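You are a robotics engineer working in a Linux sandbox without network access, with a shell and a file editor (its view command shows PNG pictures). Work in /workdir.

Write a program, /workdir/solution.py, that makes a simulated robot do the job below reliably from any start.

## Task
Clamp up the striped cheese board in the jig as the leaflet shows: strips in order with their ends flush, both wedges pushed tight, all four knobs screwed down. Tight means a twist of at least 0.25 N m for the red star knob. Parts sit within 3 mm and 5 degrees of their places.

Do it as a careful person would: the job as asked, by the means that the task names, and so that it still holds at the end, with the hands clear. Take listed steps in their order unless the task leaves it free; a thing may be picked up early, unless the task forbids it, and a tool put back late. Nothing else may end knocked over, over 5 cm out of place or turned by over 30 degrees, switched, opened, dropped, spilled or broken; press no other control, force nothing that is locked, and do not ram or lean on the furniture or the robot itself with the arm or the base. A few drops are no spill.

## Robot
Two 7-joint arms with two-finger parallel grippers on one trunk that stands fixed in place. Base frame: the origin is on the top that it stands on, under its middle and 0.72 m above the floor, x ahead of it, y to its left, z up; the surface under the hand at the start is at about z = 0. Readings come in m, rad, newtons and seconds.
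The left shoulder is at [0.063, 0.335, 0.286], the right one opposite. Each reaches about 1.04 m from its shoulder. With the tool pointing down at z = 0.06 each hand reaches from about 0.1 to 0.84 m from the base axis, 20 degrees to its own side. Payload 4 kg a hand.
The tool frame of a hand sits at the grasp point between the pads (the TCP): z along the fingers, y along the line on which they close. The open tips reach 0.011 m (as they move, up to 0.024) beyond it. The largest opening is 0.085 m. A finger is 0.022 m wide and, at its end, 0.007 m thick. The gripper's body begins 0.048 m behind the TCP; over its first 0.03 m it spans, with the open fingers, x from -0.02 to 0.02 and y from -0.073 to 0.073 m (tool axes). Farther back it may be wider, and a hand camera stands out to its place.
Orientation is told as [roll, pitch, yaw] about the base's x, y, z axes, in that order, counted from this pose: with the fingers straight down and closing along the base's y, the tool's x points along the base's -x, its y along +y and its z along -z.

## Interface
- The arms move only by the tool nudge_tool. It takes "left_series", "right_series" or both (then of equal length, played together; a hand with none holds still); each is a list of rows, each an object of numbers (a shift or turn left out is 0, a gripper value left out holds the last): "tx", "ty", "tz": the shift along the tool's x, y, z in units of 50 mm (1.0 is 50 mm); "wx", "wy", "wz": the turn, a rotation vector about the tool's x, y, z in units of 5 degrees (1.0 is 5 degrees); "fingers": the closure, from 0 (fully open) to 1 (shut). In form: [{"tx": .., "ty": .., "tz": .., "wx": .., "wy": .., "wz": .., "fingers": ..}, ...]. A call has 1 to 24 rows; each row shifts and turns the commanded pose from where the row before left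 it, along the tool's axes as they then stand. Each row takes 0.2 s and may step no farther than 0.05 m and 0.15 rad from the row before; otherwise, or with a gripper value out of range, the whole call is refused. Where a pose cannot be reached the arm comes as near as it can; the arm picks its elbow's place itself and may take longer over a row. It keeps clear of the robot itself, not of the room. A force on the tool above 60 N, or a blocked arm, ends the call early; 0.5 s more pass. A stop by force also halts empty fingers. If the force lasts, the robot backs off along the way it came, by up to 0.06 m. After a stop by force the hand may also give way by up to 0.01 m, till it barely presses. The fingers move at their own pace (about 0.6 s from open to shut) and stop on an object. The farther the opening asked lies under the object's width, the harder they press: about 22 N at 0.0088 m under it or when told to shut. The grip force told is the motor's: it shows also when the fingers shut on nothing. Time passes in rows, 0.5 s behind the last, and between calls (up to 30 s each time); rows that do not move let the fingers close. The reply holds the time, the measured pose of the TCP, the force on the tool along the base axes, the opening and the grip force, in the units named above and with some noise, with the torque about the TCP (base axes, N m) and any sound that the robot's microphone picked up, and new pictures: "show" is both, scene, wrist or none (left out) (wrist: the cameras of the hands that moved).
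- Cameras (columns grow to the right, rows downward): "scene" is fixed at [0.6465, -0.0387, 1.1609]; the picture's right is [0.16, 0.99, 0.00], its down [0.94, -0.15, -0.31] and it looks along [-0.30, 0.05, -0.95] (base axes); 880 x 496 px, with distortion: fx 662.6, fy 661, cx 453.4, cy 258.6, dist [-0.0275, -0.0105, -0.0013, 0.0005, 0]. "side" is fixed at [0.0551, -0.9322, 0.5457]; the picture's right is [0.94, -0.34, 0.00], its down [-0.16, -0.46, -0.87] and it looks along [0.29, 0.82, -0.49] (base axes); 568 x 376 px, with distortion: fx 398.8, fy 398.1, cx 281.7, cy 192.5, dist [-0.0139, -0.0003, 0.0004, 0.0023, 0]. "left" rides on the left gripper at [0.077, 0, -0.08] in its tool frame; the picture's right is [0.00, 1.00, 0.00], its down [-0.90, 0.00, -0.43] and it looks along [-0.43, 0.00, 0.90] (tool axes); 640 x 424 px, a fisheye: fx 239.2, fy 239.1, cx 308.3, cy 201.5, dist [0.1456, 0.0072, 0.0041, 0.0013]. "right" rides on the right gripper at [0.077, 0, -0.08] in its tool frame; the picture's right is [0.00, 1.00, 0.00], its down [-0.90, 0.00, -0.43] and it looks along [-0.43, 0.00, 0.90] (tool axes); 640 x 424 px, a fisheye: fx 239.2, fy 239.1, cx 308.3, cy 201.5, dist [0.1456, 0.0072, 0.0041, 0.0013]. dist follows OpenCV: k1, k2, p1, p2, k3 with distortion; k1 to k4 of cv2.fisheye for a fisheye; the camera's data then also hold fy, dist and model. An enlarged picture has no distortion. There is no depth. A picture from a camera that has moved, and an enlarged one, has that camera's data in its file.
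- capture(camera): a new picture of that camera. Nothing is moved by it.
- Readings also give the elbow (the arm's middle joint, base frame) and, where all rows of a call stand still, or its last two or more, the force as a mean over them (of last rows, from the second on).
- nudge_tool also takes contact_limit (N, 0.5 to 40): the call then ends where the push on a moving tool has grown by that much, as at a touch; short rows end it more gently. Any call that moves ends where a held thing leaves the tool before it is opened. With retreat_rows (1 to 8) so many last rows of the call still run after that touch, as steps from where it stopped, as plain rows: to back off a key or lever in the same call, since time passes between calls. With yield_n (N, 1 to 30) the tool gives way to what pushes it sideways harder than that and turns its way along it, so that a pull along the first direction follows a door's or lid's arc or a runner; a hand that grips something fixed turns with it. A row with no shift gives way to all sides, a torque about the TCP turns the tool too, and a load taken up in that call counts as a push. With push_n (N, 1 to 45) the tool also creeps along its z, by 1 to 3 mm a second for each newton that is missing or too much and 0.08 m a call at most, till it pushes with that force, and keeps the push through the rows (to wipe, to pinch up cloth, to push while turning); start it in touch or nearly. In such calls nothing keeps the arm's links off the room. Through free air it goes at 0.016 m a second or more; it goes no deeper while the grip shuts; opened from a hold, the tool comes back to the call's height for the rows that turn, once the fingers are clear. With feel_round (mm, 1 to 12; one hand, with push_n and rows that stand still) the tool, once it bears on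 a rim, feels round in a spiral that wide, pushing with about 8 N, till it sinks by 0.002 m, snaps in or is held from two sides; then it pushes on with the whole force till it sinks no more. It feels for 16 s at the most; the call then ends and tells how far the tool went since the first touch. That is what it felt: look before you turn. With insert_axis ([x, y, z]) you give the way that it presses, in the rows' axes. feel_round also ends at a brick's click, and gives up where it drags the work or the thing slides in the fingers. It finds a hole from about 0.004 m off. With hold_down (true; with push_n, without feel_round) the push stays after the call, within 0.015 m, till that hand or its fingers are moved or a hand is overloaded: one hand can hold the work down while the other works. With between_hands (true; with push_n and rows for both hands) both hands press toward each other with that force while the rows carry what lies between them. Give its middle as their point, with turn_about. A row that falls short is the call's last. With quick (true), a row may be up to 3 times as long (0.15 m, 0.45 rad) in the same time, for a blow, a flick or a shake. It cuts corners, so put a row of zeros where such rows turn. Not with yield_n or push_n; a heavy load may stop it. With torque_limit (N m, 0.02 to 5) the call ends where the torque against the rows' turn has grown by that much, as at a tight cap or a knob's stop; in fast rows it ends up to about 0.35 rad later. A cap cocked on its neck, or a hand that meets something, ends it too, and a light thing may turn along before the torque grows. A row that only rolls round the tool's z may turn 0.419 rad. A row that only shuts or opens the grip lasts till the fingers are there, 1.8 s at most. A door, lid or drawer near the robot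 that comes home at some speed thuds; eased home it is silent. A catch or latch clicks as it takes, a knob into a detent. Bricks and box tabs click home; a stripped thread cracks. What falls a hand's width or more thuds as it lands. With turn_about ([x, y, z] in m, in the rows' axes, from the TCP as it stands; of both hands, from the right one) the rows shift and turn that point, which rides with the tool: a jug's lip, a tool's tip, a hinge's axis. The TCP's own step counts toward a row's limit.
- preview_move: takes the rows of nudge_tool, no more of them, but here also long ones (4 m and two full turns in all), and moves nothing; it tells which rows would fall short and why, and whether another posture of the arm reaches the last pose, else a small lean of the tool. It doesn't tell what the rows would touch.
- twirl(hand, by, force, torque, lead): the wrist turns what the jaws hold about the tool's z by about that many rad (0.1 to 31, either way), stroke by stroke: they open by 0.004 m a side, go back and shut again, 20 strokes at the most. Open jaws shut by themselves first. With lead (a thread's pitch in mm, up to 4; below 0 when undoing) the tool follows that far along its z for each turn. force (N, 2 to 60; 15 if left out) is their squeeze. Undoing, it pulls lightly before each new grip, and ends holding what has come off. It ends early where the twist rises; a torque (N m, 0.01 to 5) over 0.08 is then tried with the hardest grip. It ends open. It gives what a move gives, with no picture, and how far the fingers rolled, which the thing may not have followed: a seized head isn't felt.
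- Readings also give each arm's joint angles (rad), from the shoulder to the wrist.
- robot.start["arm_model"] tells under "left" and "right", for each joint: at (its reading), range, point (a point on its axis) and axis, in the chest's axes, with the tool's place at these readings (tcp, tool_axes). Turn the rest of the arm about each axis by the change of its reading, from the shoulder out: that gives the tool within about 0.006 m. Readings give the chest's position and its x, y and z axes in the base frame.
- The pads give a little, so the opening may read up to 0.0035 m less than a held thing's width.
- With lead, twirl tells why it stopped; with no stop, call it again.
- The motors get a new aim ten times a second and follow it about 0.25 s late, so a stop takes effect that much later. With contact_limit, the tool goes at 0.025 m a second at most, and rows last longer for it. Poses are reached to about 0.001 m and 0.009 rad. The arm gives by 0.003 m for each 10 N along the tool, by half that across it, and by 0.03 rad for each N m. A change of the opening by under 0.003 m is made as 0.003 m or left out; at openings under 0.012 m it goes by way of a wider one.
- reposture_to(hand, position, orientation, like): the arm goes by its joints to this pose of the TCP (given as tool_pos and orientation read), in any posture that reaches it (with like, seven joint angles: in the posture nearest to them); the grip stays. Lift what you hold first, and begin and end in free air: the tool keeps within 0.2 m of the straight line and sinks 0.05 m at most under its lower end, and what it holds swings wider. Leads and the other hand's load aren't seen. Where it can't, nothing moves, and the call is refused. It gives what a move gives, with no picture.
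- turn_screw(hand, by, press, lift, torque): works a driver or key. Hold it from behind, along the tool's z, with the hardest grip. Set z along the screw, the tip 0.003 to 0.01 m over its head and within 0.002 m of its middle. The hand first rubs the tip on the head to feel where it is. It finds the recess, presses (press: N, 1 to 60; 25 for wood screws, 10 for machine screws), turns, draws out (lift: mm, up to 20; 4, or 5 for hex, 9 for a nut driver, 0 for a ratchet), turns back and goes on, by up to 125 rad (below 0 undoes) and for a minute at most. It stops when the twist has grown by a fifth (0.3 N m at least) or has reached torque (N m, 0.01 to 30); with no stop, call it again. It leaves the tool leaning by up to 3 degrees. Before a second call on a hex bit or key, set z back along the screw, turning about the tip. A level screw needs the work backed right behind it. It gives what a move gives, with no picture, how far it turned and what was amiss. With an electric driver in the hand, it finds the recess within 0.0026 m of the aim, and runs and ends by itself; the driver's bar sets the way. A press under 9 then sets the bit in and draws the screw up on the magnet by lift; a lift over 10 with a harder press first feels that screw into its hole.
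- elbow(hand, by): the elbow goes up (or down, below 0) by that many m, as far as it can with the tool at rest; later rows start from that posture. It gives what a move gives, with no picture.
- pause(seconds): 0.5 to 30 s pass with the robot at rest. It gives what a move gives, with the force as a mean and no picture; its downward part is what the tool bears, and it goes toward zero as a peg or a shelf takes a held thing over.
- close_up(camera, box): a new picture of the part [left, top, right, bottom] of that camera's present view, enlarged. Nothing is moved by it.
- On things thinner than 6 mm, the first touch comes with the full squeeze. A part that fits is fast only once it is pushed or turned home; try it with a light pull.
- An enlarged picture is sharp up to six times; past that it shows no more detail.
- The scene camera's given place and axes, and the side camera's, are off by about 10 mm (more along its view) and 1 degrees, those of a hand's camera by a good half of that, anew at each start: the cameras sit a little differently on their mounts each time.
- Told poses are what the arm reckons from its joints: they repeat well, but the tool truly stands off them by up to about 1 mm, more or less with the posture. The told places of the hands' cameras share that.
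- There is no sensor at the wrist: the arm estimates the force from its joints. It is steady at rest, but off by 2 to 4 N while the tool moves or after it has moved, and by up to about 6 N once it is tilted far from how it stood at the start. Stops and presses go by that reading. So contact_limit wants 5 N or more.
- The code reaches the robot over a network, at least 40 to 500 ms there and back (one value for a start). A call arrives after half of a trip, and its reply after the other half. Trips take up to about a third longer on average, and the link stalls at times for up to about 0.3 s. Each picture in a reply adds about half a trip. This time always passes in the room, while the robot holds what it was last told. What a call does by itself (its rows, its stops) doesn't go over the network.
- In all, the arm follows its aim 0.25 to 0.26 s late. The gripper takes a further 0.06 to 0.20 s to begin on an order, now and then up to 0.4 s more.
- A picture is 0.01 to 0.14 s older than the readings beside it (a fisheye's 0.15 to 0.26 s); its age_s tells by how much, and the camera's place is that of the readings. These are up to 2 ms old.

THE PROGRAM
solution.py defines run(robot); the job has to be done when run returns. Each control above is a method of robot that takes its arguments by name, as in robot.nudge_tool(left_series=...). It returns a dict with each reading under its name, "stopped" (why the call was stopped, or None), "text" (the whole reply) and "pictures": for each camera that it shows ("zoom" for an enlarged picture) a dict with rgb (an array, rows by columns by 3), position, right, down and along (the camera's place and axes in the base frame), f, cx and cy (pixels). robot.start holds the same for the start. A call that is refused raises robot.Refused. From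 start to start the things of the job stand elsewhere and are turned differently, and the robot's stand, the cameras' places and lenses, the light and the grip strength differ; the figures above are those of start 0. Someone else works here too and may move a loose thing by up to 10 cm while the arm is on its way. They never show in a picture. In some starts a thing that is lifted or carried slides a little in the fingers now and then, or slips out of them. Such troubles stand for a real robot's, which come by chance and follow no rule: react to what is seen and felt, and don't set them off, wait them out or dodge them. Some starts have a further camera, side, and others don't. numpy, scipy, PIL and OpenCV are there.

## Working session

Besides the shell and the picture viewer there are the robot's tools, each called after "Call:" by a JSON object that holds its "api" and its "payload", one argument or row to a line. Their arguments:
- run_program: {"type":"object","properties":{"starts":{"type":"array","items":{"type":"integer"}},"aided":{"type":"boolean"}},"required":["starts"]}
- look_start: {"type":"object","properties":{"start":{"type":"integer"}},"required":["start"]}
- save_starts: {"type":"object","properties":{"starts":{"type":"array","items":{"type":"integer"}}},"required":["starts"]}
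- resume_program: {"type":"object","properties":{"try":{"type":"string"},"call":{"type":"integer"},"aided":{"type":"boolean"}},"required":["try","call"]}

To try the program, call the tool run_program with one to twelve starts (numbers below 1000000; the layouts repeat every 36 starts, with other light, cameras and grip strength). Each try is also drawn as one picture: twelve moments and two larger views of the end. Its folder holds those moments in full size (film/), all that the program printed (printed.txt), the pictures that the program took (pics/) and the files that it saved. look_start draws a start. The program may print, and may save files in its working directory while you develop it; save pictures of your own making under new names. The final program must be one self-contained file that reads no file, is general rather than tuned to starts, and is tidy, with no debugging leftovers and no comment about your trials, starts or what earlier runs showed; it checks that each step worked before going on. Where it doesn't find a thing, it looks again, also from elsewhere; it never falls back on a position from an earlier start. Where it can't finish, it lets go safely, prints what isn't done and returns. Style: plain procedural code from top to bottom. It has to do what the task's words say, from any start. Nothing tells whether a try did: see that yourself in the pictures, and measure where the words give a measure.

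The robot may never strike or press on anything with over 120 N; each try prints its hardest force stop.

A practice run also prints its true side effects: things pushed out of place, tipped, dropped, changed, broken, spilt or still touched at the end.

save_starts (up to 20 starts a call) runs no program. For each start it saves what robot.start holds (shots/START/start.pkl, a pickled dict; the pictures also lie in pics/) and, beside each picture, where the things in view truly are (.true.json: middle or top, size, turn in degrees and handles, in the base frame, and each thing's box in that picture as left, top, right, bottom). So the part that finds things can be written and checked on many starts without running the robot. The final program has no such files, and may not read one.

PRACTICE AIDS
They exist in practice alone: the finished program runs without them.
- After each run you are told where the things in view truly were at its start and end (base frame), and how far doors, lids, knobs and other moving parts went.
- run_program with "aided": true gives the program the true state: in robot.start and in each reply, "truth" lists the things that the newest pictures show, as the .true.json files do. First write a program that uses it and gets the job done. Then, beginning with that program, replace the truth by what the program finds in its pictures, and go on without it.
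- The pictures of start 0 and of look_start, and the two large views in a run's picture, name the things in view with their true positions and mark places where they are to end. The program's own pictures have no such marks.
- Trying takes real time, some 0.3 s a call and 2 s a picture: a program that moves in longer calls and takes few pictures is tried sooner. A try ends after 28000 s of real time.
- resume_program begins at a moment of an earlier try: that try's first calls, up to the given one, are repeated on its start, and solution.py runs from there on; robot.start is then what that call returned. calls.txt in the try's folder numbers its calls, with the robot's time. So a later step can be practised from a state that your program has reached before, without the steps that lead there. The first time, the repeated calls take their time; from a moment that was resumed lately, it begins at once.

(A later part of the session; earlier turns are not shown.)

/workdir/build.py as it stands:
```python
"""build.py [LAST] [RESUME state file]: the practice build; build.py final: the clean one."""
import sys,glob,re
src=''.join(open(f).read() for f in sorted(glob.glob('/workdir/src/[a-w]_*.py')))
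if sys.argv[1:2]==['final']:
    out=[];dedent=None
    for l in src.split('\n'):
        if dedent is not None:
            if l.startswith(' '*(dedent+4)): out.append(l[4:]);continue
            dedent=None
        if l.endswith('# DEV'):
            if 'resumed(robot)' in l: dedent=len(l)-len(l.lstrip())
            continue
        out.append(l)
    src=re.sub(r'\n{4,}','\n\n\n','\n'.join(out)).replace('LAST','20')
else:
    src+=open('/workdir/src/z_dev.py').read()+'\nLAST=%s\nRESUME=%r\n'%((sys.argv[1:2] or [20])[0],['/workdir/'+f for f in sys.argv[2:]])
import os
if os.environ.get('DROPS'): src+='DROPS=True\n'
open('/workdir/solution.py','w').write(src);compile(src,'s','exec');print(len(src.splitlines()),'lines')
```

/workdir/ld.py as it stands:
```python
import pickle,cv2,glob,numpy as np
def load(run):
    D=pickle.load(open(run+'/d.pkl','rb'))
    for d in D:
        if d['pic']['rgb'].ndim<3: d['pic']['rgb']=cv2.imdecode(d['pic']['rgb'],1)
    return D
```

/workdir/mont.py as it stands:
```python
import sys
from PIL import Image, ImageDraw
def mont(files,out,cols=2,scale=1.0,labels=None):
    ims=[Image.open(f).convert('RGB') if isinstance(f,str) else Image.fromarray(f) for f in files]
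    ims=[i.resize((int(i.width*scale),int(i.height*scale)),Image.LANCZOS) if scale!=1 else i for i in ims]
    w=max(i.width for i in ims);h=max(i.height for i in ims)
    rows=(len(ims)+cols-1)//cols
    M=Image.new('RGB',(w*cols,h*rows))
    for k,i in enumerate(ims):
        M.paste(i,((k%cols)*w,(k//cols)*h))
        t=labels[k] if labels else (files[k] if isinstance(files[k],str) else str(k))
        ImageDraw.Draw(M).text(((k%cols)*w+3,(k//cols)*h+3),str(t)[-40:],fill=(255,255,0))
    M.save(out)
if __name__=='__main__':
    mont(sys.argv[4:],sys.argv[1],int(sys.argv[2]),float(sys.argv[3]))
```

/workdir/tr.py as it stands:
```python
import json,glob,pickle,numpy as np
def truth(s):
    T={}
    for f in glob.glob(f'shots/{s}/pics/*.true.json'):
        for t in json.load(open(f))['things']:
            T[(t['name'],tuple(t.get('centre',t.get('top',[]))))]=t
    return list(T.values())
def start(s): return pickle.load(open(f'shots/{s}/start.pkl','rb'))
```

View /workdir/v/a.png

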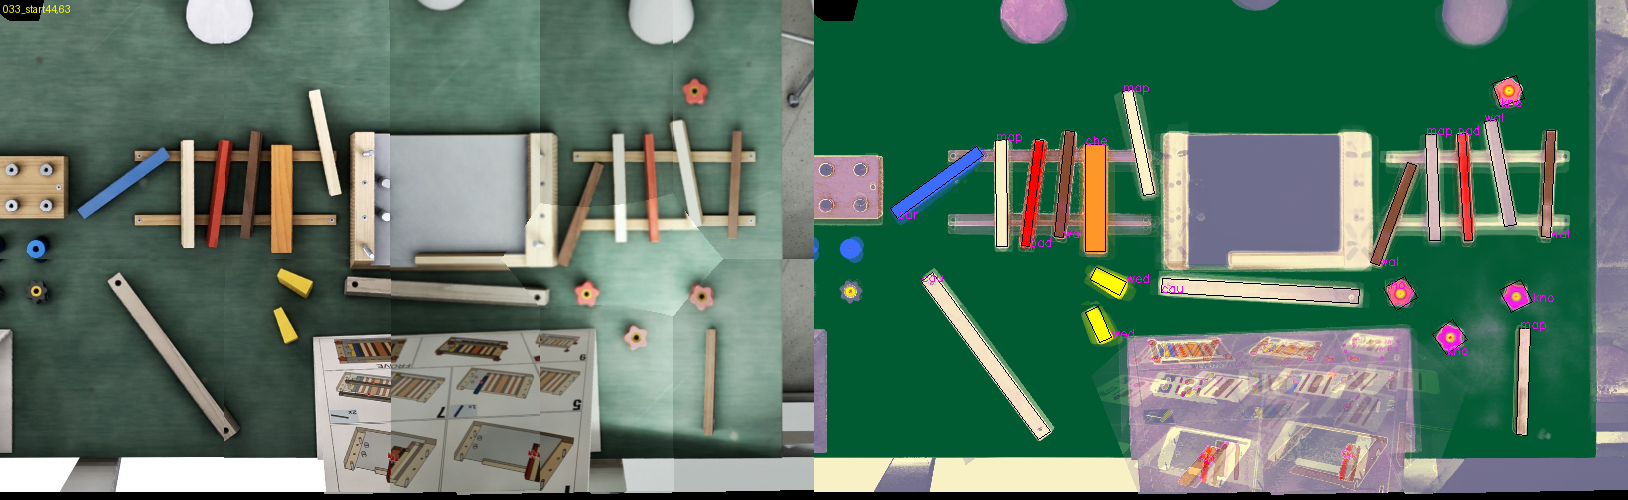

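```bash
cd /workdir; cat t18.py; cat lib.py | head -80
```

```text
"""t18.py run,call ...: top-down mosaic of a survey, hues, found parts"""
from t17 import *
ims=[];lab=[]
for arg in sys.argv[1:]:
    run,b=arg.split(',');job=[j for j in jobs('runs/'+run) if j[2]==int(b)][0];V=setting(job);take_stock(V)
    jig=W.jig['left'];plane=grid([0.05,jig[1]-0.68],[0.8,jig[1]+0.54],0.0015,0.02)
    best=np.zeros(plane.shape[:2]);img=np.zeros(plane.shape[:2]+(3,),np.uint8)
    for v in V:
        s=camera(v)[0]-plane;st=s[...,2]/np.linalg.norm(s,axis=-1)*(sample(v.clear,project(v,plane))>0.99)
        m=st>best;img[m]=sample(v.rgb,project(v,plane))[m];best=np.maximum(best,st)
    hue=np.uint8(fused_hues(V,plane)@PAL)
    for p in W.parts:
        c=(placed(p.pose,np.c_[rectangle(-.5,.5,-.5,.5)*p.size[:2],np.zeros(4)])-plane[0,0])[:,1::-1]/0.0015
        cv2.polylines(hue,[np.int32(c)],True,(0,0,0),1);cv2.putText(hue,p.kind[:3],tuple(np.int32(c[0])),0,0.4,(255,0,255),1)
    ims+=[img,hue];lab+=[arg,'']
mont(ims,'v/a.png',2,1.0,labels=lab)
import glob,re,pickle,os,time,sys
import numpy as np
np.set_printoptions(precision=3,suppress=True,linewidth=200)
for f in sorted(glob.glob('/workdir/src/[a-w]_*.py')): exec(compile(open(f).read(),f,'exec'))
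from ld import load
from mont import mont
from tr import truth
def log(*a): print(*a)
def mk(D):
    V=[]
    for d in D:
        v=make_view(d['hand'],d['pic'],d['pose'],d.get('width',0.085));v.tag=d['tag'];v.pose=d['pose'];v.d=d;V.append(v)
    return V
def views_of(run,cal=True):
    D=load(run);W.mount={h:np.zeros(6) for h in OTHER}
    if cal and os.path.exists(run+'/mount.pkl'): W.mount=pickle.load(open(run+'/mount.pkl','rb'))
    return mk(D)
def layout(run): return int(run.split('start')[-1])%36
RUNS=sorted(glob.glob('runs/011_start*'),key=layout)
def draw(view,pieces,pose,img=None,col=(255,0,255),k=1):
    img=cv2.resize(view.rgb,None,fx=k,fy=k,interpolation=cv2.INTER_CUBIC) if img is None else img
    ends=placed(pose,pieces[:,:2]);sight=camera(view)[0]-ends.mean(1)
    ok=np.sum(pieces[:,2]@frame(pose).T*sight,1)>0
    for a,b in (project(view,ends)[ok]+0.5)*k-0.5:
        if np.abs([a,b]).max()<1e4: cv2.line(img,tuple(np.int32(a*16)),tuple(np.int32(b*16)),col,1,cv2.LINE_AA,4)
    return img
def tparts(s):
    out=[]
    for t in truth(s):
        k=t['name'].split()[0] if 'strip' in t['name'] else t['name'].split()[1]
        a=np.radians(t['yaw'])+(PI/2 if t['size'][1]>t['size'][0] else 0);L,w=sorted(t['size'][:2])[::-1];h=t['size'][2]
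        if t['tilt']>60: w,h=h,w
        out.append(SimpleNamespace(kind=k,pose=np.r_[t['centre'],a,0,0],size=np.array([L,w,h]),tilt=t['tilt'],on_side=t['tilt']>60,score=1))
    return out
PAL=np.array([(0,90,50),(110,110,140),(255,255,200),(200,160,200),(130,75,40),(255,0,0),(255,150,150),(255,0,255),(255,150,40),(255,255,0),(60,110,255)])
def setup(run):
    V=views_of(run);W.white=pickle.load(open(run+'/white.pkl','rb'));W.jig=pickle.load(open(run+'/jig.pkl','rb'))
    for h in OTHER: W.white.setdefault(h,W.white['left']);W.jig.setdefault(h,W.jig['left'])
    W.foreign=np.zeros((0,3));W.laid=[];W.failed=[];W.surveys=0;W.held={h:None for h in OTHER}
    W.leaflet=fit([v for v in V if v.tag=='sv' and v.place[0]>0.4],edges(rectangle(0,0.297,-0.21,0.21),0,None,[0,2,3]),chain(W.jig["left"],np.r_[0.196,0,0,0,-np.radians(70),0]),[0.008,0.008,1e-4,0.03,0.02,1e-4])[0]
    W.furniture=furniture_points()
    return V
def compare(P,T):
    out=[];T=list(T)
    for p in P:
        if p.kind=='knob': out.append('k%.2f'%p.score+('TILT%.1f'%p.tilt if p.tilt else ''));continue
        c=[q for q in T if q.kind==p.kind and np.linalg.norm(q.pose[:2]-p.pose[:2])<0.015]
        if not c: out.append('FALSE %s %s %.2f'%(p.kind,p.pose[:4],p.score));continue
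        q=c[0];T=[x for x in T if x is not q];e=p.pose-q.pose;e[3]=wrap(e[3],PI)
        if np.abs(e[:3]).max()>0.003 or abs(e[3])>0.04 or bool(p.tilt)!=(q.tilt>60): out.append('%s %s side%d/%d %.2f'%(p.kind,(e*1000).round().astype(int).tolist(),bool(p.tilt),q.tilt,p.score))
    return out,'MISS',[(q.kind,q.pose[:2]) for q in T]
def state(run,k=-1):
    f=sorted(glob.glob(run+'/state_*.pkl'),key=lambda f:int(f.split('_')[-1][:-4]))[k]
    vars(W).update(pickle.load(open(f,'rb')))
    vars(W).setdefault('foreign',np.zeros((0,3)));vars(W).setdefault('misses',0)
    for p in W.parts+W.laid:
        if not hasattr(p,'tilt'): p.tilt=PI/2*p.on_side
    return mk(load(run))
def own_view(view):
    own=SimpleNamespace(**vars(view));pose=view.pose
    own.place,own.axes,own.known=(view.place-pose[:3])@frame(pose),frame(pose).T@view.axes,(None,None);return own
```

```bash
cd /workdir; cp -r src src_0927g; DROPS=1 python build.py 20
```

```text
2118 lines
```

Call:
{"api": "run_program", "payload": {
  "starts": [108,109,110,111,112,113,114,115,116,117],
  "aided": true
}}

```text
start 108: the program ran to its end; ended at 3027 s after 1571 calls; force stops 0; side effects: none; picture: runs/040_start108/film.png
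truly, at the start (base frame, m): walnut strip middle [0.343, 0.345, 0.016], turned -90.0 degrees; maple strip middle [0.336, -0.162, 0.016], turned -89.0 degrees; padauk strip middle [0.231, 0.276, 0.013], turned -102.0 degrees; maple strip middle [0.318, -0.379, 0.016], turned -91.0 degrees; walnut strip middle [0.339, 0.436, 0.016], turned -91.0 degrees; cherry strip middle [0.32, -0.238, 0.016], turned -97.0 degrees; walnut strip middle [0.441, 0.225, 0.013], turned 95.0 degrees; maple strip middle [0.342, 0.4, 0.016], turned -90.0 degrees; padauk strip middle [0.254, -0.343, 0.014], turned -86.0 degrees; maple strip middle [0.147, 0.195, 0.01], turned -97.0 degrees; walnut strip middle [0.28, -0.489, 0.01], turned 104.0 degrees; pressure bar middle [0.333, -0.43, 0.015], turned -90.0 degrees; yellow wedge middle [0.465, -0.327, 0.016], turned 14.0 degrees; clamping caul middle [0.505, 0.04, 0.012], turned -90.0 degrees; yellow wedge middle [0.462, -0.246, 0.016], turned 168.0 degrees; clamping caul middle [0.56, -0.351, 0.012], turned -80.0 degrees
truly, at the end (base frame, m): walnut strip middle [0.348, 0.023, 0.028], turned -90.0 degrees; maple strip middle [0.348, -0.02, 0.028], turned -90.0 degrees; padauk strip middle [0.348, 0.096, 0.028], turned -90.0 degrees; maple strip middle [0.348, 0.11, 0.028], turned -90.0 degrees; walnut strip middle [0.347, 0.067, 0.028], turned -90.0 degrees; cherry strip middle [0.348, 0.045, 0.028], turned -90.0 degrees; walnut strip middle [0.348, 0.125, 0.028], turned 90.0 degrees; maple strip middle [0.348, 0.082, 0.028], turned -90.0 degrees; padauk strip middle [0.348, -0.006, 0.028], turned -90.0 degrees; maple strip middle [0.348, 0.008, 0.028], turned -90.0 degrees; walnut strip middle [0.348, -0.035, 0.028], turned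 -90.0 degrees; pressure bar middle [0.349, -0.051, 0.027], turned -90.0 degrees; yellow wedge middle [0.376, -0.068, 0.034], turned -96.0 degrees; clamping caul middle [0.215, 0.019, 0.011], turned -93.0 degrees; yellow wedge middle [0.323, -0.068, 0.034], turned -85.0 degrees; clamping caul middle [0.396, 0.012, 0.057], turned 90.0 degrees
Stopped: the next step does not succeed
Not done: caul 1, caul 2, knob 1, knob 2, knob 3, knob 4
time 3027 real 3973 26 surveys

start 109: the program ran to its end; ended at 2018 s after 1080 calls; force stops 0; side effects: none; picture: runs/040_start109/film.png
truly, at the start (base frame, m): walnut strip middle [0.344, 0.348, 0.016], turned -86.0 degrees; maple strip middle [0.171, -0.431, 0.01], turned 105.0 degrees; padauk strip middle [0.25, 0.3, 0.014], turned 86.0 degrees; maple strip middle [0.469, -0.424, 0.01], turned 174.0 degrees; walnut strip middle [0.335, 0.47, 0.016], turned -87.0 degrees; cherry strip middle [0.267, -0.253, 0.015], turned 117.0 degrees; walnut strip middle [0.223, 0.203, 0.013], turned 90.0 degrees; maple strip middle [0.328, 0.401, 0.016], turned -86.0 degrees; padauk strip middle [0.622, -0.339, 0.01], turned -149.0 degrees; maple strip middle [0.321, 0.258, 0.016], turned -91.0 degrees; walnut strip middle [0.25, -0.144, 0.007], turned 94.0 degrees; pressure bar middle [0.396, -0.407, 0.014], turned -168.0 degrees; yellow wedge middle [0.316, -0.364, 0.016], turned 87.0 degrees; clamping caul middle [0.485, -0.004, 0.012], turned -89.0 degrees; yellow wedge middle [0.441, -0.203, 0.016], turned -83.0 degrees; clamping caul middle [0.536, -0.345, 0.012], turned -93.0 degrees
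truly, at the end (base frame, m): walnut strip middle [0.348, 0.125, 0.028], turned -90.0 degrees; maple strip middle [0.347, 0.008, 0.028], turned 90.0 degrees; padauk strip middle [0.347, -0.006, 0.028], turned 90.0 degrees; maple strip middle [0.348, 0.11, 0.028], turned -90.0 degrees; walnut strip middle [0.348, 0.067, 0.028], turned -90.0 degrees; cherry strip middle [0.348, 0.045, 0.028], turned -90.0 degrees; walnut strip middle [0.348, 0.023, 0.028], turned -90.0 degrees; maple strip middle [0.348, 0.082, 0.028], turned -90.0 degrees; padauk strip middle [0.348, 0.096, 0.028], turned -90.0 degrees; maple strip middle [0.347, -0.02, 0.028], turned -90.0 degrees; walnut strip middle [0.348, -0.035, 0.028], turned -90.0 degrees; pressure bar middle [0.348, -0.051, 0.027], turned 91.0 degrees; yellow wedge middle [0.414, -0.079, 0.026], turned -169.0 degrees; clamping caul middle [0.485, -0.004, 0.012], turned -89.0 degrees; yellow wedge middle [0.322, -0.068, 0.034], turned 95.0 degrees; clamping caul middle [0.536, -0.345, 0.012], turned -93.0 degrees
Stopped: the next step does not succeed
Not done: wedge 2, caul 1, caul 2, knob 1, knob 2, knob 3, knob 4
time 2018 real 2752 17 surveys

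start 110: the program ran to its end; ended at 2677 s after 1379 calls; force stops 0; side effects: none; picture: runs/040_start110/film.png
truly, at the start (base frame, m): walnut strip middle [0.253, 0.355, 0.014], turned -81.0 degrees; maple strip middle [0.272, -0.163, 0.015], turned 86.0 degrees; padauk strip middle [0.336, 0.31, 0.016], turned -89.0 degrees; maple strip middle [0.469, -0.463, 0.01], turned 179.0 degrees; walnut strip middle [0.467, 0.417, 0.01], turned -165.0 degrees; cherry strip middle [0.342, -0.213, 0.016], turned -92.0 degrees; walnut strip middle [0.327, 0.216, 0.016], turned -98.0 degrees; maple strip middle [0.33, 0.422, 0.016], turned -88.0 degrees; padauk strip middle [0.315, -0.456, 0.014], turned -102.0 degrees; maple strip middle [0.346, 0.269, 0.016], turned -92.0 degrees; walnut strip middle [0.255, -0.28, 0.014], turned -90.0 degrees; pressure bar middle [0.341, -0.377, 0.015], turned -71.0 degrees; yellow wedge middle [0.62, -0.344, 0.016], turned -160.0 degrees; clamping caul middle [0.496, 0.008, 0.012], turned -91.0 degrees; yellow wedge middle [0.604, -0.237, 0.016], turned -166.0 degrees; clamping caul middle [0.524, -0.339, 0.012], turned -85.0 degrees
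truly, at the end (base frame, m): walnut strip middle [0.348, -0.035, 0.028], turned -90.0 degrees; maple strip middle [0.348, -0.02, 0.028], turned 90.0 degrees; padauk strip middle [0.348, 0.096, 0.028], turned -90.0 degrees; maple strip middle [0.347, 0.008, 0.028], turned -90.0 degrees; walnut strip middle [0.348, 0.067, 0.028], turned -90.0 degrees; cherry strip middle [0.348, 0.045, 0.028], turned 90.0 degrees; walnut strip middle [0.348, 0.125, 0.028], turned -90.0 degrees; maple strip middle [0.348, 0.082, 0.028], turned -90.0 degrees; padauk strip middle [0.348, -0.006, 0.028], turned -90.0 degrees; maple strip middle [0.348, 0.11, 0.028], turned -90.0 degrees; walnut strip middle [0.348, 0.023, 0.028], turned -90.0 degrees; pressure bar middle [0.348, -0.051, 0.027], turned -90.0 degrees; yellow wedge middle [0.209, -0.061, 0.008], turned 0.0 degrees; clamping caul middle [0.496, 0.008, 0.012], turned -91.0 degrees; yellow wedge middle [0.323, -0.068, 0.034], turned 95.0 degrees; clamping caul middle [0.524, -0.339, 0.012], turned -85.0 degrees
Stopped: the next step does not succeed
Not done: wedge 2, caul 1, caul 2, knob 1, knob 2, knob 3, knob 4
time 2676 real 3452 20 surveys

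start 111: the program ran to its end; ended at 1648 s after 910 calls; force stops 0; side effects: none; picture: runs/040_start111/film.png
truly, at the start (base frame, m): walnut strip middle [0.318, 0.359, 0.016], turned -91.0 degrees; maple strip middle [0.322, -0.176, 0.016], turned -87.0 degrees; padauk strip middle [0.295, 0.286, 0.015], turned 94.0 degrees; maple strip middle [0.318, -0.412, 0.016], turned -91.0 degrees; walnut strip middle [0.316, 0.486, 0.01], turned -84.0 degrees; cherry strip middle [0.348, -0.225, 0.016], turned -88.0 degrees; walnut strip middle [0.32, 0.238, 0.016], turned -91.0 degrees; maple strip middle [0.23, 0.423, 0.013], turned -82.0 degrees; padauk strip middle [0.378, -0.331, 0.016], turned 91.0 degrees; maple strip middle [0.214, 0.113, 0.01], turned 5.0 degrees; walnut strip middle [0.333, -0.279, 0.016], turned -97.0 degrees; pressure bar middle [0.461, -0.481, 0.009], turned 163.0 degrees; yellow wedge middle [0.671, -0.262, 0.016], turned 107.0 degrees; clamping caul middle [0.492, 0.072, 0.012], turned -94.0 degrees; yellow wedge middle [0.451, -0.176, 0.016], turned 95.0 degrees; clamping caul middle [0.535, -0.335, 0.012], turned -86.0 degrees
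truly, at the end (base frame, m): walnut strip middle [0.348, -0.035, 0.028], turned -90.0 degrees; maple strip middle [0.348, 0.082, 0.028], turned -90.0 degrees; padauk strip middle [0.348, -0.006, 0.028], turned 90.0 degrees; maple strip middle [0.348, 0.008, 0.028], turned -90.0 degrees; walnut strip middle [0.348, 0.125, 0.028], turned -90.0 degrees; cherry strip middle [0.348, 0.045, 0.028], turned -90.0 degrees; walnut strip middle [0.348, 0.067, 0.028], turned -90.0 degrees; maple strip middle [0.348, -0.02, 0.028], turned -90.0 degrees; padauk strip middle [0.348, 0.096, 0.028], turned 90.0 degrees; maple strip middle [0.348, 0.11, 0.028], turned 90.0 degrees; walnut strip middle [0.348, 0.023, 0.028], turned -90.0 degrees; pressure bar middle [0.349, -0.051, 0.027], turned -90.0 degrees; yellow wedge middle [0.414, -0.084, 0.026], turned -3.0 degrees; clamping caul middle [0.492, 0.072, 0.012], turned -94.0 degrees; yellow wedge middle [0.322, -0.068, 0.034], turned -85.0 degrees; clamping caul middle [0.535, -0.335, 0.012], turned -86.0 degrees
Stopped: the next step does not succeed
Not done: wedge 2, caul 1, caul 2, knob 1, knob 2, knob 3, knob 4
time 1648 real 2302 14 surveys

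start 112: the program ran to its end; ended at 4355 s after 2161 calls; force stops 0; side effects: gb knob1 on the floor; picture: runs/040_start112/film.png
truly, at the start (base frame, m): walnut strip middle [0.334, 0.338, 0.016], turned -90.0 degrees; maple strip middle [0.246, -0.154, 0.014], turned -87.0 degrees; padauk strip middle [0.517, 0.275, 0.01], turned 89.0 degrees; maple strip middle [0.415, -0.393, 0.014], turned -87.0 degrees; walnut strip middle [0.261, 0.405, 0.015], turned -80.0 degrees; cherry strip middle [0.344, -0.243, 0.016], turned -91.0 degrees; walnut strip middle [0.569, 0.383, 0.01], turned 166.0 degrees; maple strip middle [0.128, 0.123, 0.01], turned 47.0 degrees; padauk strip middle [0.329, -0.334, 0.016], turned -91.0 degrees; maple strip middle [0.339, 0.285, 0.016], turned -73.0 degrees; walnut strip middle [0.336, -0.289, 0.016], turned -89.0 degrees; pressure bar middle [0.443, -0.488, 0.012], turned -108.0 degrees; yellow wedge middle [0.521, -0.395, 0.016], turned -1.0 degrees; clamping caul middle [0.484, -0.048, 0.012], turned -96.0 degrees; yellow wedge middle [0.484, -0.31, 0.016], turned 62.0 degrees; clamping caul middle [0.605, -0.368, 0.012], turned 96.0 degrees
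truly, at the end (base frame, m): walnut strip middle [0.348, 0.067, 0.028], turned -90.0 degrees; maple strip middle [0.348, 0.008, 0.028], turned 90.0 degrees; padauk strip middle [0.348, -0.006, 0.028], turned 90.0 degrees; maple strip middle [0.348, -0.02, 0.028], turned -90.0 degrees; walnut strip middle [0.348, -0.035, 0.028], turned -90.0 degrees; cherry strip middle [0.348, 0.045, 0.028], turned -90.0 degrees; walnut strip middle [0.348, 0.125, 0.028], turned -90.0 degrees; maple strip middle [0.348, 0.082, 0.028], turned 90.0 degrees; padauk strip middle [0.348, 0.096, 0.028], turned -90.0 degrees; maple strip middle [0.348, 0.11, 0.028], turned -90.0 degrees; walnut strip middle [0.348, 0.023, 0.028], turned -90.0 degrees; pressure bar middle [0.349, -0.051, 0.027], turned -90.0 degrees; yellow wedge middle [0.322, -0.068, 0.034], turned -85.0 degrees; clamping caul middle [0.414, 0.019, 0.049], turned 90.0 degrees; yellow wedge middle [0.375, -0.068, 0.034], turned 85.0 degrees; clamping caul middle [0.282, 0.019, 0.049], turned 90.0 degrees
Stopped: the next step does not succeed
Not done: knob 3, knob 4
time 4355 real 5665 36 surveys

start 113: the program ran to its end; ended at 3179 s after 1491 calls; force stops 0; side effects: none; picture: runs/040_start113/film.png
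truly, at the start (base frame, m): walnut strip middle [0.333, 0.354, 0.016], turned -85.0 degrees; maple strip middle [0.214, -0.18, 0.013], turned -92.0 degrees; padauk strip middle [0.281, 0.312, 0.016], turned 94.0 degrees; maple strip middle [0.239, -0.497, 0.01], turned -114.0 degrees; walnut strip middle [0.251, 0.484, 0.01], turned 88.0 degrees; cherry strip middle [0.348, -0.228, 0.016], turned -85.0 degrees; walnut strip middle [0.624, 0.339, 0.01], turned -65.0 degrees; maple strip middle [0.25, 0.413, 0.014], turned -80.0 degrees; padauk strip middle [0.276, -0.355, 0.016], turned -91.0 degrees; maple strip middle [0.33, 0.266, 0.016], turned -89.0 degrees; walnut strip middle [0.326, -0.297, 0.016], turned -83.0 degrees; pressure bar middle [0.32, -0.397, 0.015], turned -83.0 degrees; yellow wedge middle [0.445, -0.367, 0.016], turned 173.0 degrees; clamping caul middle [0.491, -0.01, 0.012], turned -91.0 degrees; yellow wedge middle [0.408, -0.478, 0.016], turned -5.0 degrees; clamping caul middle [0.57, -0.383, 0.012], turned -74.0 degrees
truly, at the end (base frame, m): walnut strip middle [0.348, 0.023, 0.028], turned -90.0 degrees; maple strip middle [0.348, 0.082, 0.028], turned -90.0 degrees; padauk strip middle [0.348, 0.096, 0.028], turned -90.0 degrees; maple strip middle [0.348, 0.008, 0.028], turned -90.0 degrees; walnut strip middle [0.348, -0.035, 0.028], turned 90.0 degrees; cherry strip middle [0.348, 0.045, 0.028], turned -90.0 degrees; walnut strip middle [0.348, 0.067, 0.028], turned -90.0 degrees; maple strip middle [0.348, -0.02, 0.028], turned -90.0 degrees; padauk strip middle [0.348, -0.006, 0.028], turned -90.0 degrees; maple strip middle [0.348, 0.11, 0.028], turned -90.0 degrees; walnut strip middle [0.348, 0.125, 0.028], turned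 -90.0 degrees; pressure bar middle [0.348, -0.051, 0.027], turned -90.0 degrees; yellow wedge middle [0.374, -0.068, 0.034], turned -95.0 degrees; clamping caul middle [0.415, 0.021, 0.049], turned -90.0 degrees; yellow wedge middle [0.322, -0.068, 0.034], turned -85.0 degrees; clamping caul middle [0.369, 0.015, 0.058], turned 89.0 degrees
Stopped: the next step does not succeed
Not done: caul 2, knob 1, knob 2, knob 3, knob 4
time 3179 real 4124 27 surveys

start 114: the program ran to its end; ended at 1489 s after 858 calls; force stops 0; side effects: none; picture: runs/040_start114/film.png
truly, at the start (base frame, m): walnut strip middle [0.322, 0.355, 0.016], turned -90.0 degrees; maple strip middle [0.353, -0.159, 0.016], turned -90.0 degrees; padauk strip middle [0.336, 0.31, 0.016], turned -89.0 degrees; maple strip middle [0.333, -0.381, 0.016], turned -97.0 degrees; walnut strip middle [0.237, 0.468, 0.01], turned -73.0 degrees; cherry strip middle [0.348, -0.255, 0.016], turned -89.0 degrees; walnut strip middle [0.326, 0.205, 0.016], turned -96.0 degrees; maple strip middle [0.335, 0.393, 0.016], turned -85.0 degrees; padauk strip middle [0.469, -0.446, 0.01], turned -23.0 degrees; maple strip middle [0.254, 0.265, 0.014], turned -100.0 degrees; walnut strip middle [0.204, -0.528, 0.01], turned -147.0 degrees; pressure bar middle [0.325, -0.425, 0.015], turned -89.0 degrees; yellow wedge middle [0.199, -0.251, 0.016], turned 52.0 degrees; clamping caul middle [0.484, 0.038, 0.012], turned -92.0 degrees; yellow wedge middle [0.7, -0.258, 0.016], turned 178.0 degrees; clamping caul middle [0.54, -0.378, 0.012], turned -88.0 degrees
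truly, at the end (base frame, m): walnut strip middle [0.348, -0.035, 0.028], turned -90.0 degrees; maple strip middle [0.347, -0.02, 0.028], turned -90.0 degrees; padauk strip middle [0.348, 0.096, 0.028], turned -90.0 degrees; maple strip middle [0.347, 0.11, 0.028], turned -90.0 degrees; walnut strip middle [0.348, 0.023, 0.028], turned -90.0 degrees; cherry strip middle [0.348, 0.045, 0.028], turned -90.0 degrees; walnut strip middle [0.348, 0.125, 0.028], turned -90.0 degrees; maple strip middle [0.348, 0.008, 0.028], turned -90.0 degrees; padauk strip middle [0.347, -0.006, 0.028], turned 90.0 degrees; maple strip middle [0.348, 0.082, 0.028], turned -90.0 degrees; walnut strip middle [0.348, 0.067, 0.028], turned -90.0 degrees; pressure bar middle [0.348, -0.051, 0.027], turned -90.0 degrees; yellow wedge middle [0.322, -0.068, 0.034], turned -85.0 degrees; clamping caul middle [0.484, 0.038, 0.012], turned -92.0 degrees; yellow wedge middle [0.375, -0.068, 0.034], turned 85.0 degrees; clamping caul middle [0.379, -0.085, 0.059], turned 74.0 degrees
Stopped: the next step does not succeed
Not done: caul 1, caul 2, knob 1, knob 2, knob 3, knob 4
time 1489 real 1975 9 surveys

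start 115: the program ran to its end; ended at 496 s after 265 calls; force stops 0; side effects: none; picture: runs/040_start115/film.png
truly, at the start (base frame, m): walnut strip middle [0.338, 0.356, 0.016], turned -84.0 degrees; maple strip middle [0.323, -0.157, 0.016], turned -98.0 degrees; padauk strip middle [0.325, 0.306, 0.016], turned -90.0 degrees; maple strip middle [0.543, -0.223, 0.01], turned -88.0 degrees; walnut strip middle [0.247, 0.464, 0.014], turned -80.0 degrees; cherry strip middle [0.329, -0.237, 0.016], turned -95.0 degrees; walnut strip middle [0.325, 0.185, 0.007], turned 90.0 degrees; maple strip middle [0.351, 0.412, 0.016], turned -84.0 degrees; padauk strip middle [0.319, -0.333, 0.016], turned -101.0 degrees; maple strip middle [0.326, 0.259, 0.016], turned -92.0 degrees; walnut strip middle [0.333, -0.287, 0.016], turned -91.0 degrees; pressure bar middle [0.159, -0.417, 0.009], turned -77.0 degrees; yellow wedge middle [0.378, -0.473, 0.016], turned -110.0 degrees; clamping caul middle [0.495, 0.039, 0.012], turned -85.0 degrees; yellow wedge middle [0.507, -0.328, 0.016], turned 109.0 degrees; clamping caul middle [0.587, -0.411, 0.012], turned 85.0 degrees
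truly, at the end (base frame, m): walnut strip middle [0.348, 0.125, 0.028], turned -90.0 degrees; maple strip middle [0.323, -0.157, 0.016], turned -98.0 degrees; padauk strip middle [0.348, 0.096, 0.028], turned -90.0 degrees; maple strip middle [0.544, -0.224, 0.01], turned -88.0 degrees; walnut strip middle [0.348, 0.023, 0.028], turned -90.0 degrees; cherry strip middle [0.348, 0.045, 0.028], turned -90.0 degrees; walnut strip middle [0.325, 0.185, 0.007], turned 90.0 degrees; maple strip middle [0.348, 0.082, 0.028], turned -90.0 degrees; padauk strip middle [0.319, -0.333, 0.016], turned -101.0 degrees; maple strip middle [0.348, 0.11, 0.028], turned -90.0 degrees; walnut strip middle [0.348, 0.067, 0.028], turned -90.0 degrees; pressure bar middle [0.159, -0.417, 0.009], turned -77.0 degrees; yellow wedge middle [0.378, -0.473, 0.016], turned -110.0 degrees; clamping caul middle [0.495, 0.039, 0.012], turned -85.0 degrees; yellow wedge middle [0.507, -0.328, 0.016], turned 109.0 degrees; clamping caul middle [0.587, -0.411, 0.012], turned 85.0 degrees
Stopped: there is no free place on the bench
Not done: maple strip 8, padauk strip 9, maple strip 10, walnut strip 11, pressure bar, wedge 1, wedge 2, caul 1, caul 2, knob 1, knob 2, knob 3, knob 4
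time 496 real 573 1 surveys

start 116: the program ran to its end; ended at 3214 s after 1437 calls; force stops 0; side effects: none; picture: runs/040_start116/film.png
truly, at the start (base frame, m): walnut strip middle [0.621, 0.402, 0.01], turned 88.0 degrees; maple strip middle [0.263, -0.172, 0.015], turned 101.0 degrees; padauk strip middle [0.33, 0.316, 0.016], turned -87.0 degrees; maple strip middle [0.34, -0.377, 0.016], turned -90.0 degrees; walnut strip middle [0.325, 0.44, 0.016], turned -93.0 degrees; cherry strip middle [0.348, -0.236, 0.016], turned -90.0 degrees; walnut strip middle [0.369, 0.209, 0.015], turned -111.0 degrees; maple strip middle [0.309, 0.369, 0.016], turned -79.0 degrees; padauk strip middle [0.34, -0.33, 0.016], turned -98.0 degrees; maple strip middle [0.33, 0.268, 0.016], turned -88.0 degrees; walnut strip middle [0.327, -0.283, 0.016], turned -96.0 degrees; pressure bar middle [0.324, -0.473, 0.013], turned -144.0 degrees; yellow wedge middle [0.537, -0.231, 0.016], turned 114.0 degrees; clamping caul middle [0.485, 0.009, 0.012], turned -93.0 degrees; yellow wedge middle [0.473, -0.217, 0.016], turned 153.0 degrees; clamping caul middle [0.585, -0.4, 0.012], turned -143.0 degrees
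truly, at the end (base frame, m): walnut strip middle [0.348, -0.035, 0.028], turned -90.0 degrees; maple strip middle [0.348, -0.02, 0.028], turned -90.0 degrees; padauk strip middle [0.348, 0.096, 0.028], turned -90.0 degrees; maple strip middle [0.348, 0.11, 0.028], turned -90.0 degrees; walnut strip middle [0.348, 0.125, 0.028], turned -90.0 degrees; cherry strip middle [0.348, 0.045, 0.028], turned -90.0 degrees; walnut strip middle [0.348, 0.067, 0.028], turned -90.0 degrees; maple strip middle [0.348, 0.082, 0.028], turned -90.0 degrees; padauk strip middle [0.348, -0.006, 0.028], turned -90.0 degrees; maple strip middle [0.348, 0.008, 0.028], turned -90.0 degrees; walnut strip middle [0.348, 0.023, 0.028], turned -90.0 degrees; pressure bar middle [0.349, -0.051, 0.027], turned -90.0 degrees; yellow wedge middle [0.211, 0.06, 0.008], turned -90.0 degrees; clamping caul middle [0.485, 0.009, 0.012], turned -93.0 degrees; yellow wedge middle [0.323, -0.068, 0.034], turned -84.0 degrees; clamping caul middle [0.585, -0.4, 0.012], turned -143.0 degrees
Stopped: the next step does not succeed
Not done: wedge 2, caul 1, caul 2, knob 1, knob 2, knob 3, knob 4
time 3214 real 4034 21 surveys

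start 117: the program ran to its end; ended at 3029 s after 1395 calls; force stops 0; side effects: none; picture: runs/040_start117/film.png
truly, at the start (base frame, m): walnut strip middle [0.33, 0.354, 0.016], turned -91.0 degrees; maple strip middle [0.316, -0.173, 0.016], turned -93.0 degrees; padauk strip middle [0.337, 0.31, 0.016], turned -93.0 degrees; maple strip middle [0.316, -0.386, 0.016], turned -87.0 degrees; walnut strip middle [0.508, 0.454, 0.01], turned 90.0 degrees; cherry strip middle [0.348, -0.232, 0.016], turned -90.0 degrees; walnut strip middle [0.255, 0.218, 0.014], turned -94.0 degrees; maple strip middle [0.341, 0.406, 0.016], turned -102.0 degrees; padauk strip middle [0.302, -0.344, 0.016], turned 92.0 degrees; maple strip middle [0.334, 0.272, 0.016], turned -91.0 degrees; walnut strip middle [0.317, -0.303, 0.016], turned -92.0 degrees; pressure bar middle [0.348, -0.479, 0.013], turned -41.0 degrees; yellow wedge middle [0.549, -0.232, 0.016], turned 83.0 degrees; clamping caul middle [0.475, 0.0, 0.012], turned -91.0 degrees; yellow wedge middle [0.621, -0.289, 0.016], turned -92.0 degrees; clamping caul middle [0.556, -0.428, 0.012], turned -40.0 degrees
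truly, at the end (base frame, m): walnut strip middle [0.348, 0.067, 0.028], turned -90.0 degrees; maple strip middle [0.348, 0.11, 0.028], turned -90.0 degrees; padauk strip middle [0.348, -0.006, 0.028], turned -90.0 degrees; maple strip middle [0.347, 0.008, 0.028], turned -90.0 degrees; walnut strip middle [0.348, 0.125, 0.028], turned 90.0 degrees; cherry strip middle [0.348, 0.045, 0.028], turned -90.0 degrees; walnut strip middle [0.348, -0.035, 0.028], turned -90.0 degrees; maple strip middle [0.348, 0.082, 0.028], turned -90.0 degrees; padauk strip middle [0.348, 0.096, 0.028], turned 90.0 degrees; maple strip middle [0.348, -0.02, 0.028], turned -90.0 degrees; walnut strip middle [0.348, 0.023, 0.028], turned -90.0 degrees; pressure bar middle [0.349, -0.051, 0.027], turned 90.0 degrees; yellow wedge middle [0.322, -0.068, 0.034], turned -84.0 degrees; clamping caul middle [0.41, 0.019, 0.076], turned -89.0 degrees; yellow wedge middle [0.375, -0.069, 0.034], turned -95.0 degrees; clamping caul middle [0.318, -0.022, 0.065], turned 138.0 degrees
Stopped: the next step does not succeed
Not done: caul 1, caul 2, knob 1, knob 2, knob 3, knob 4
time 3028 real 3810 23 surveys
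```

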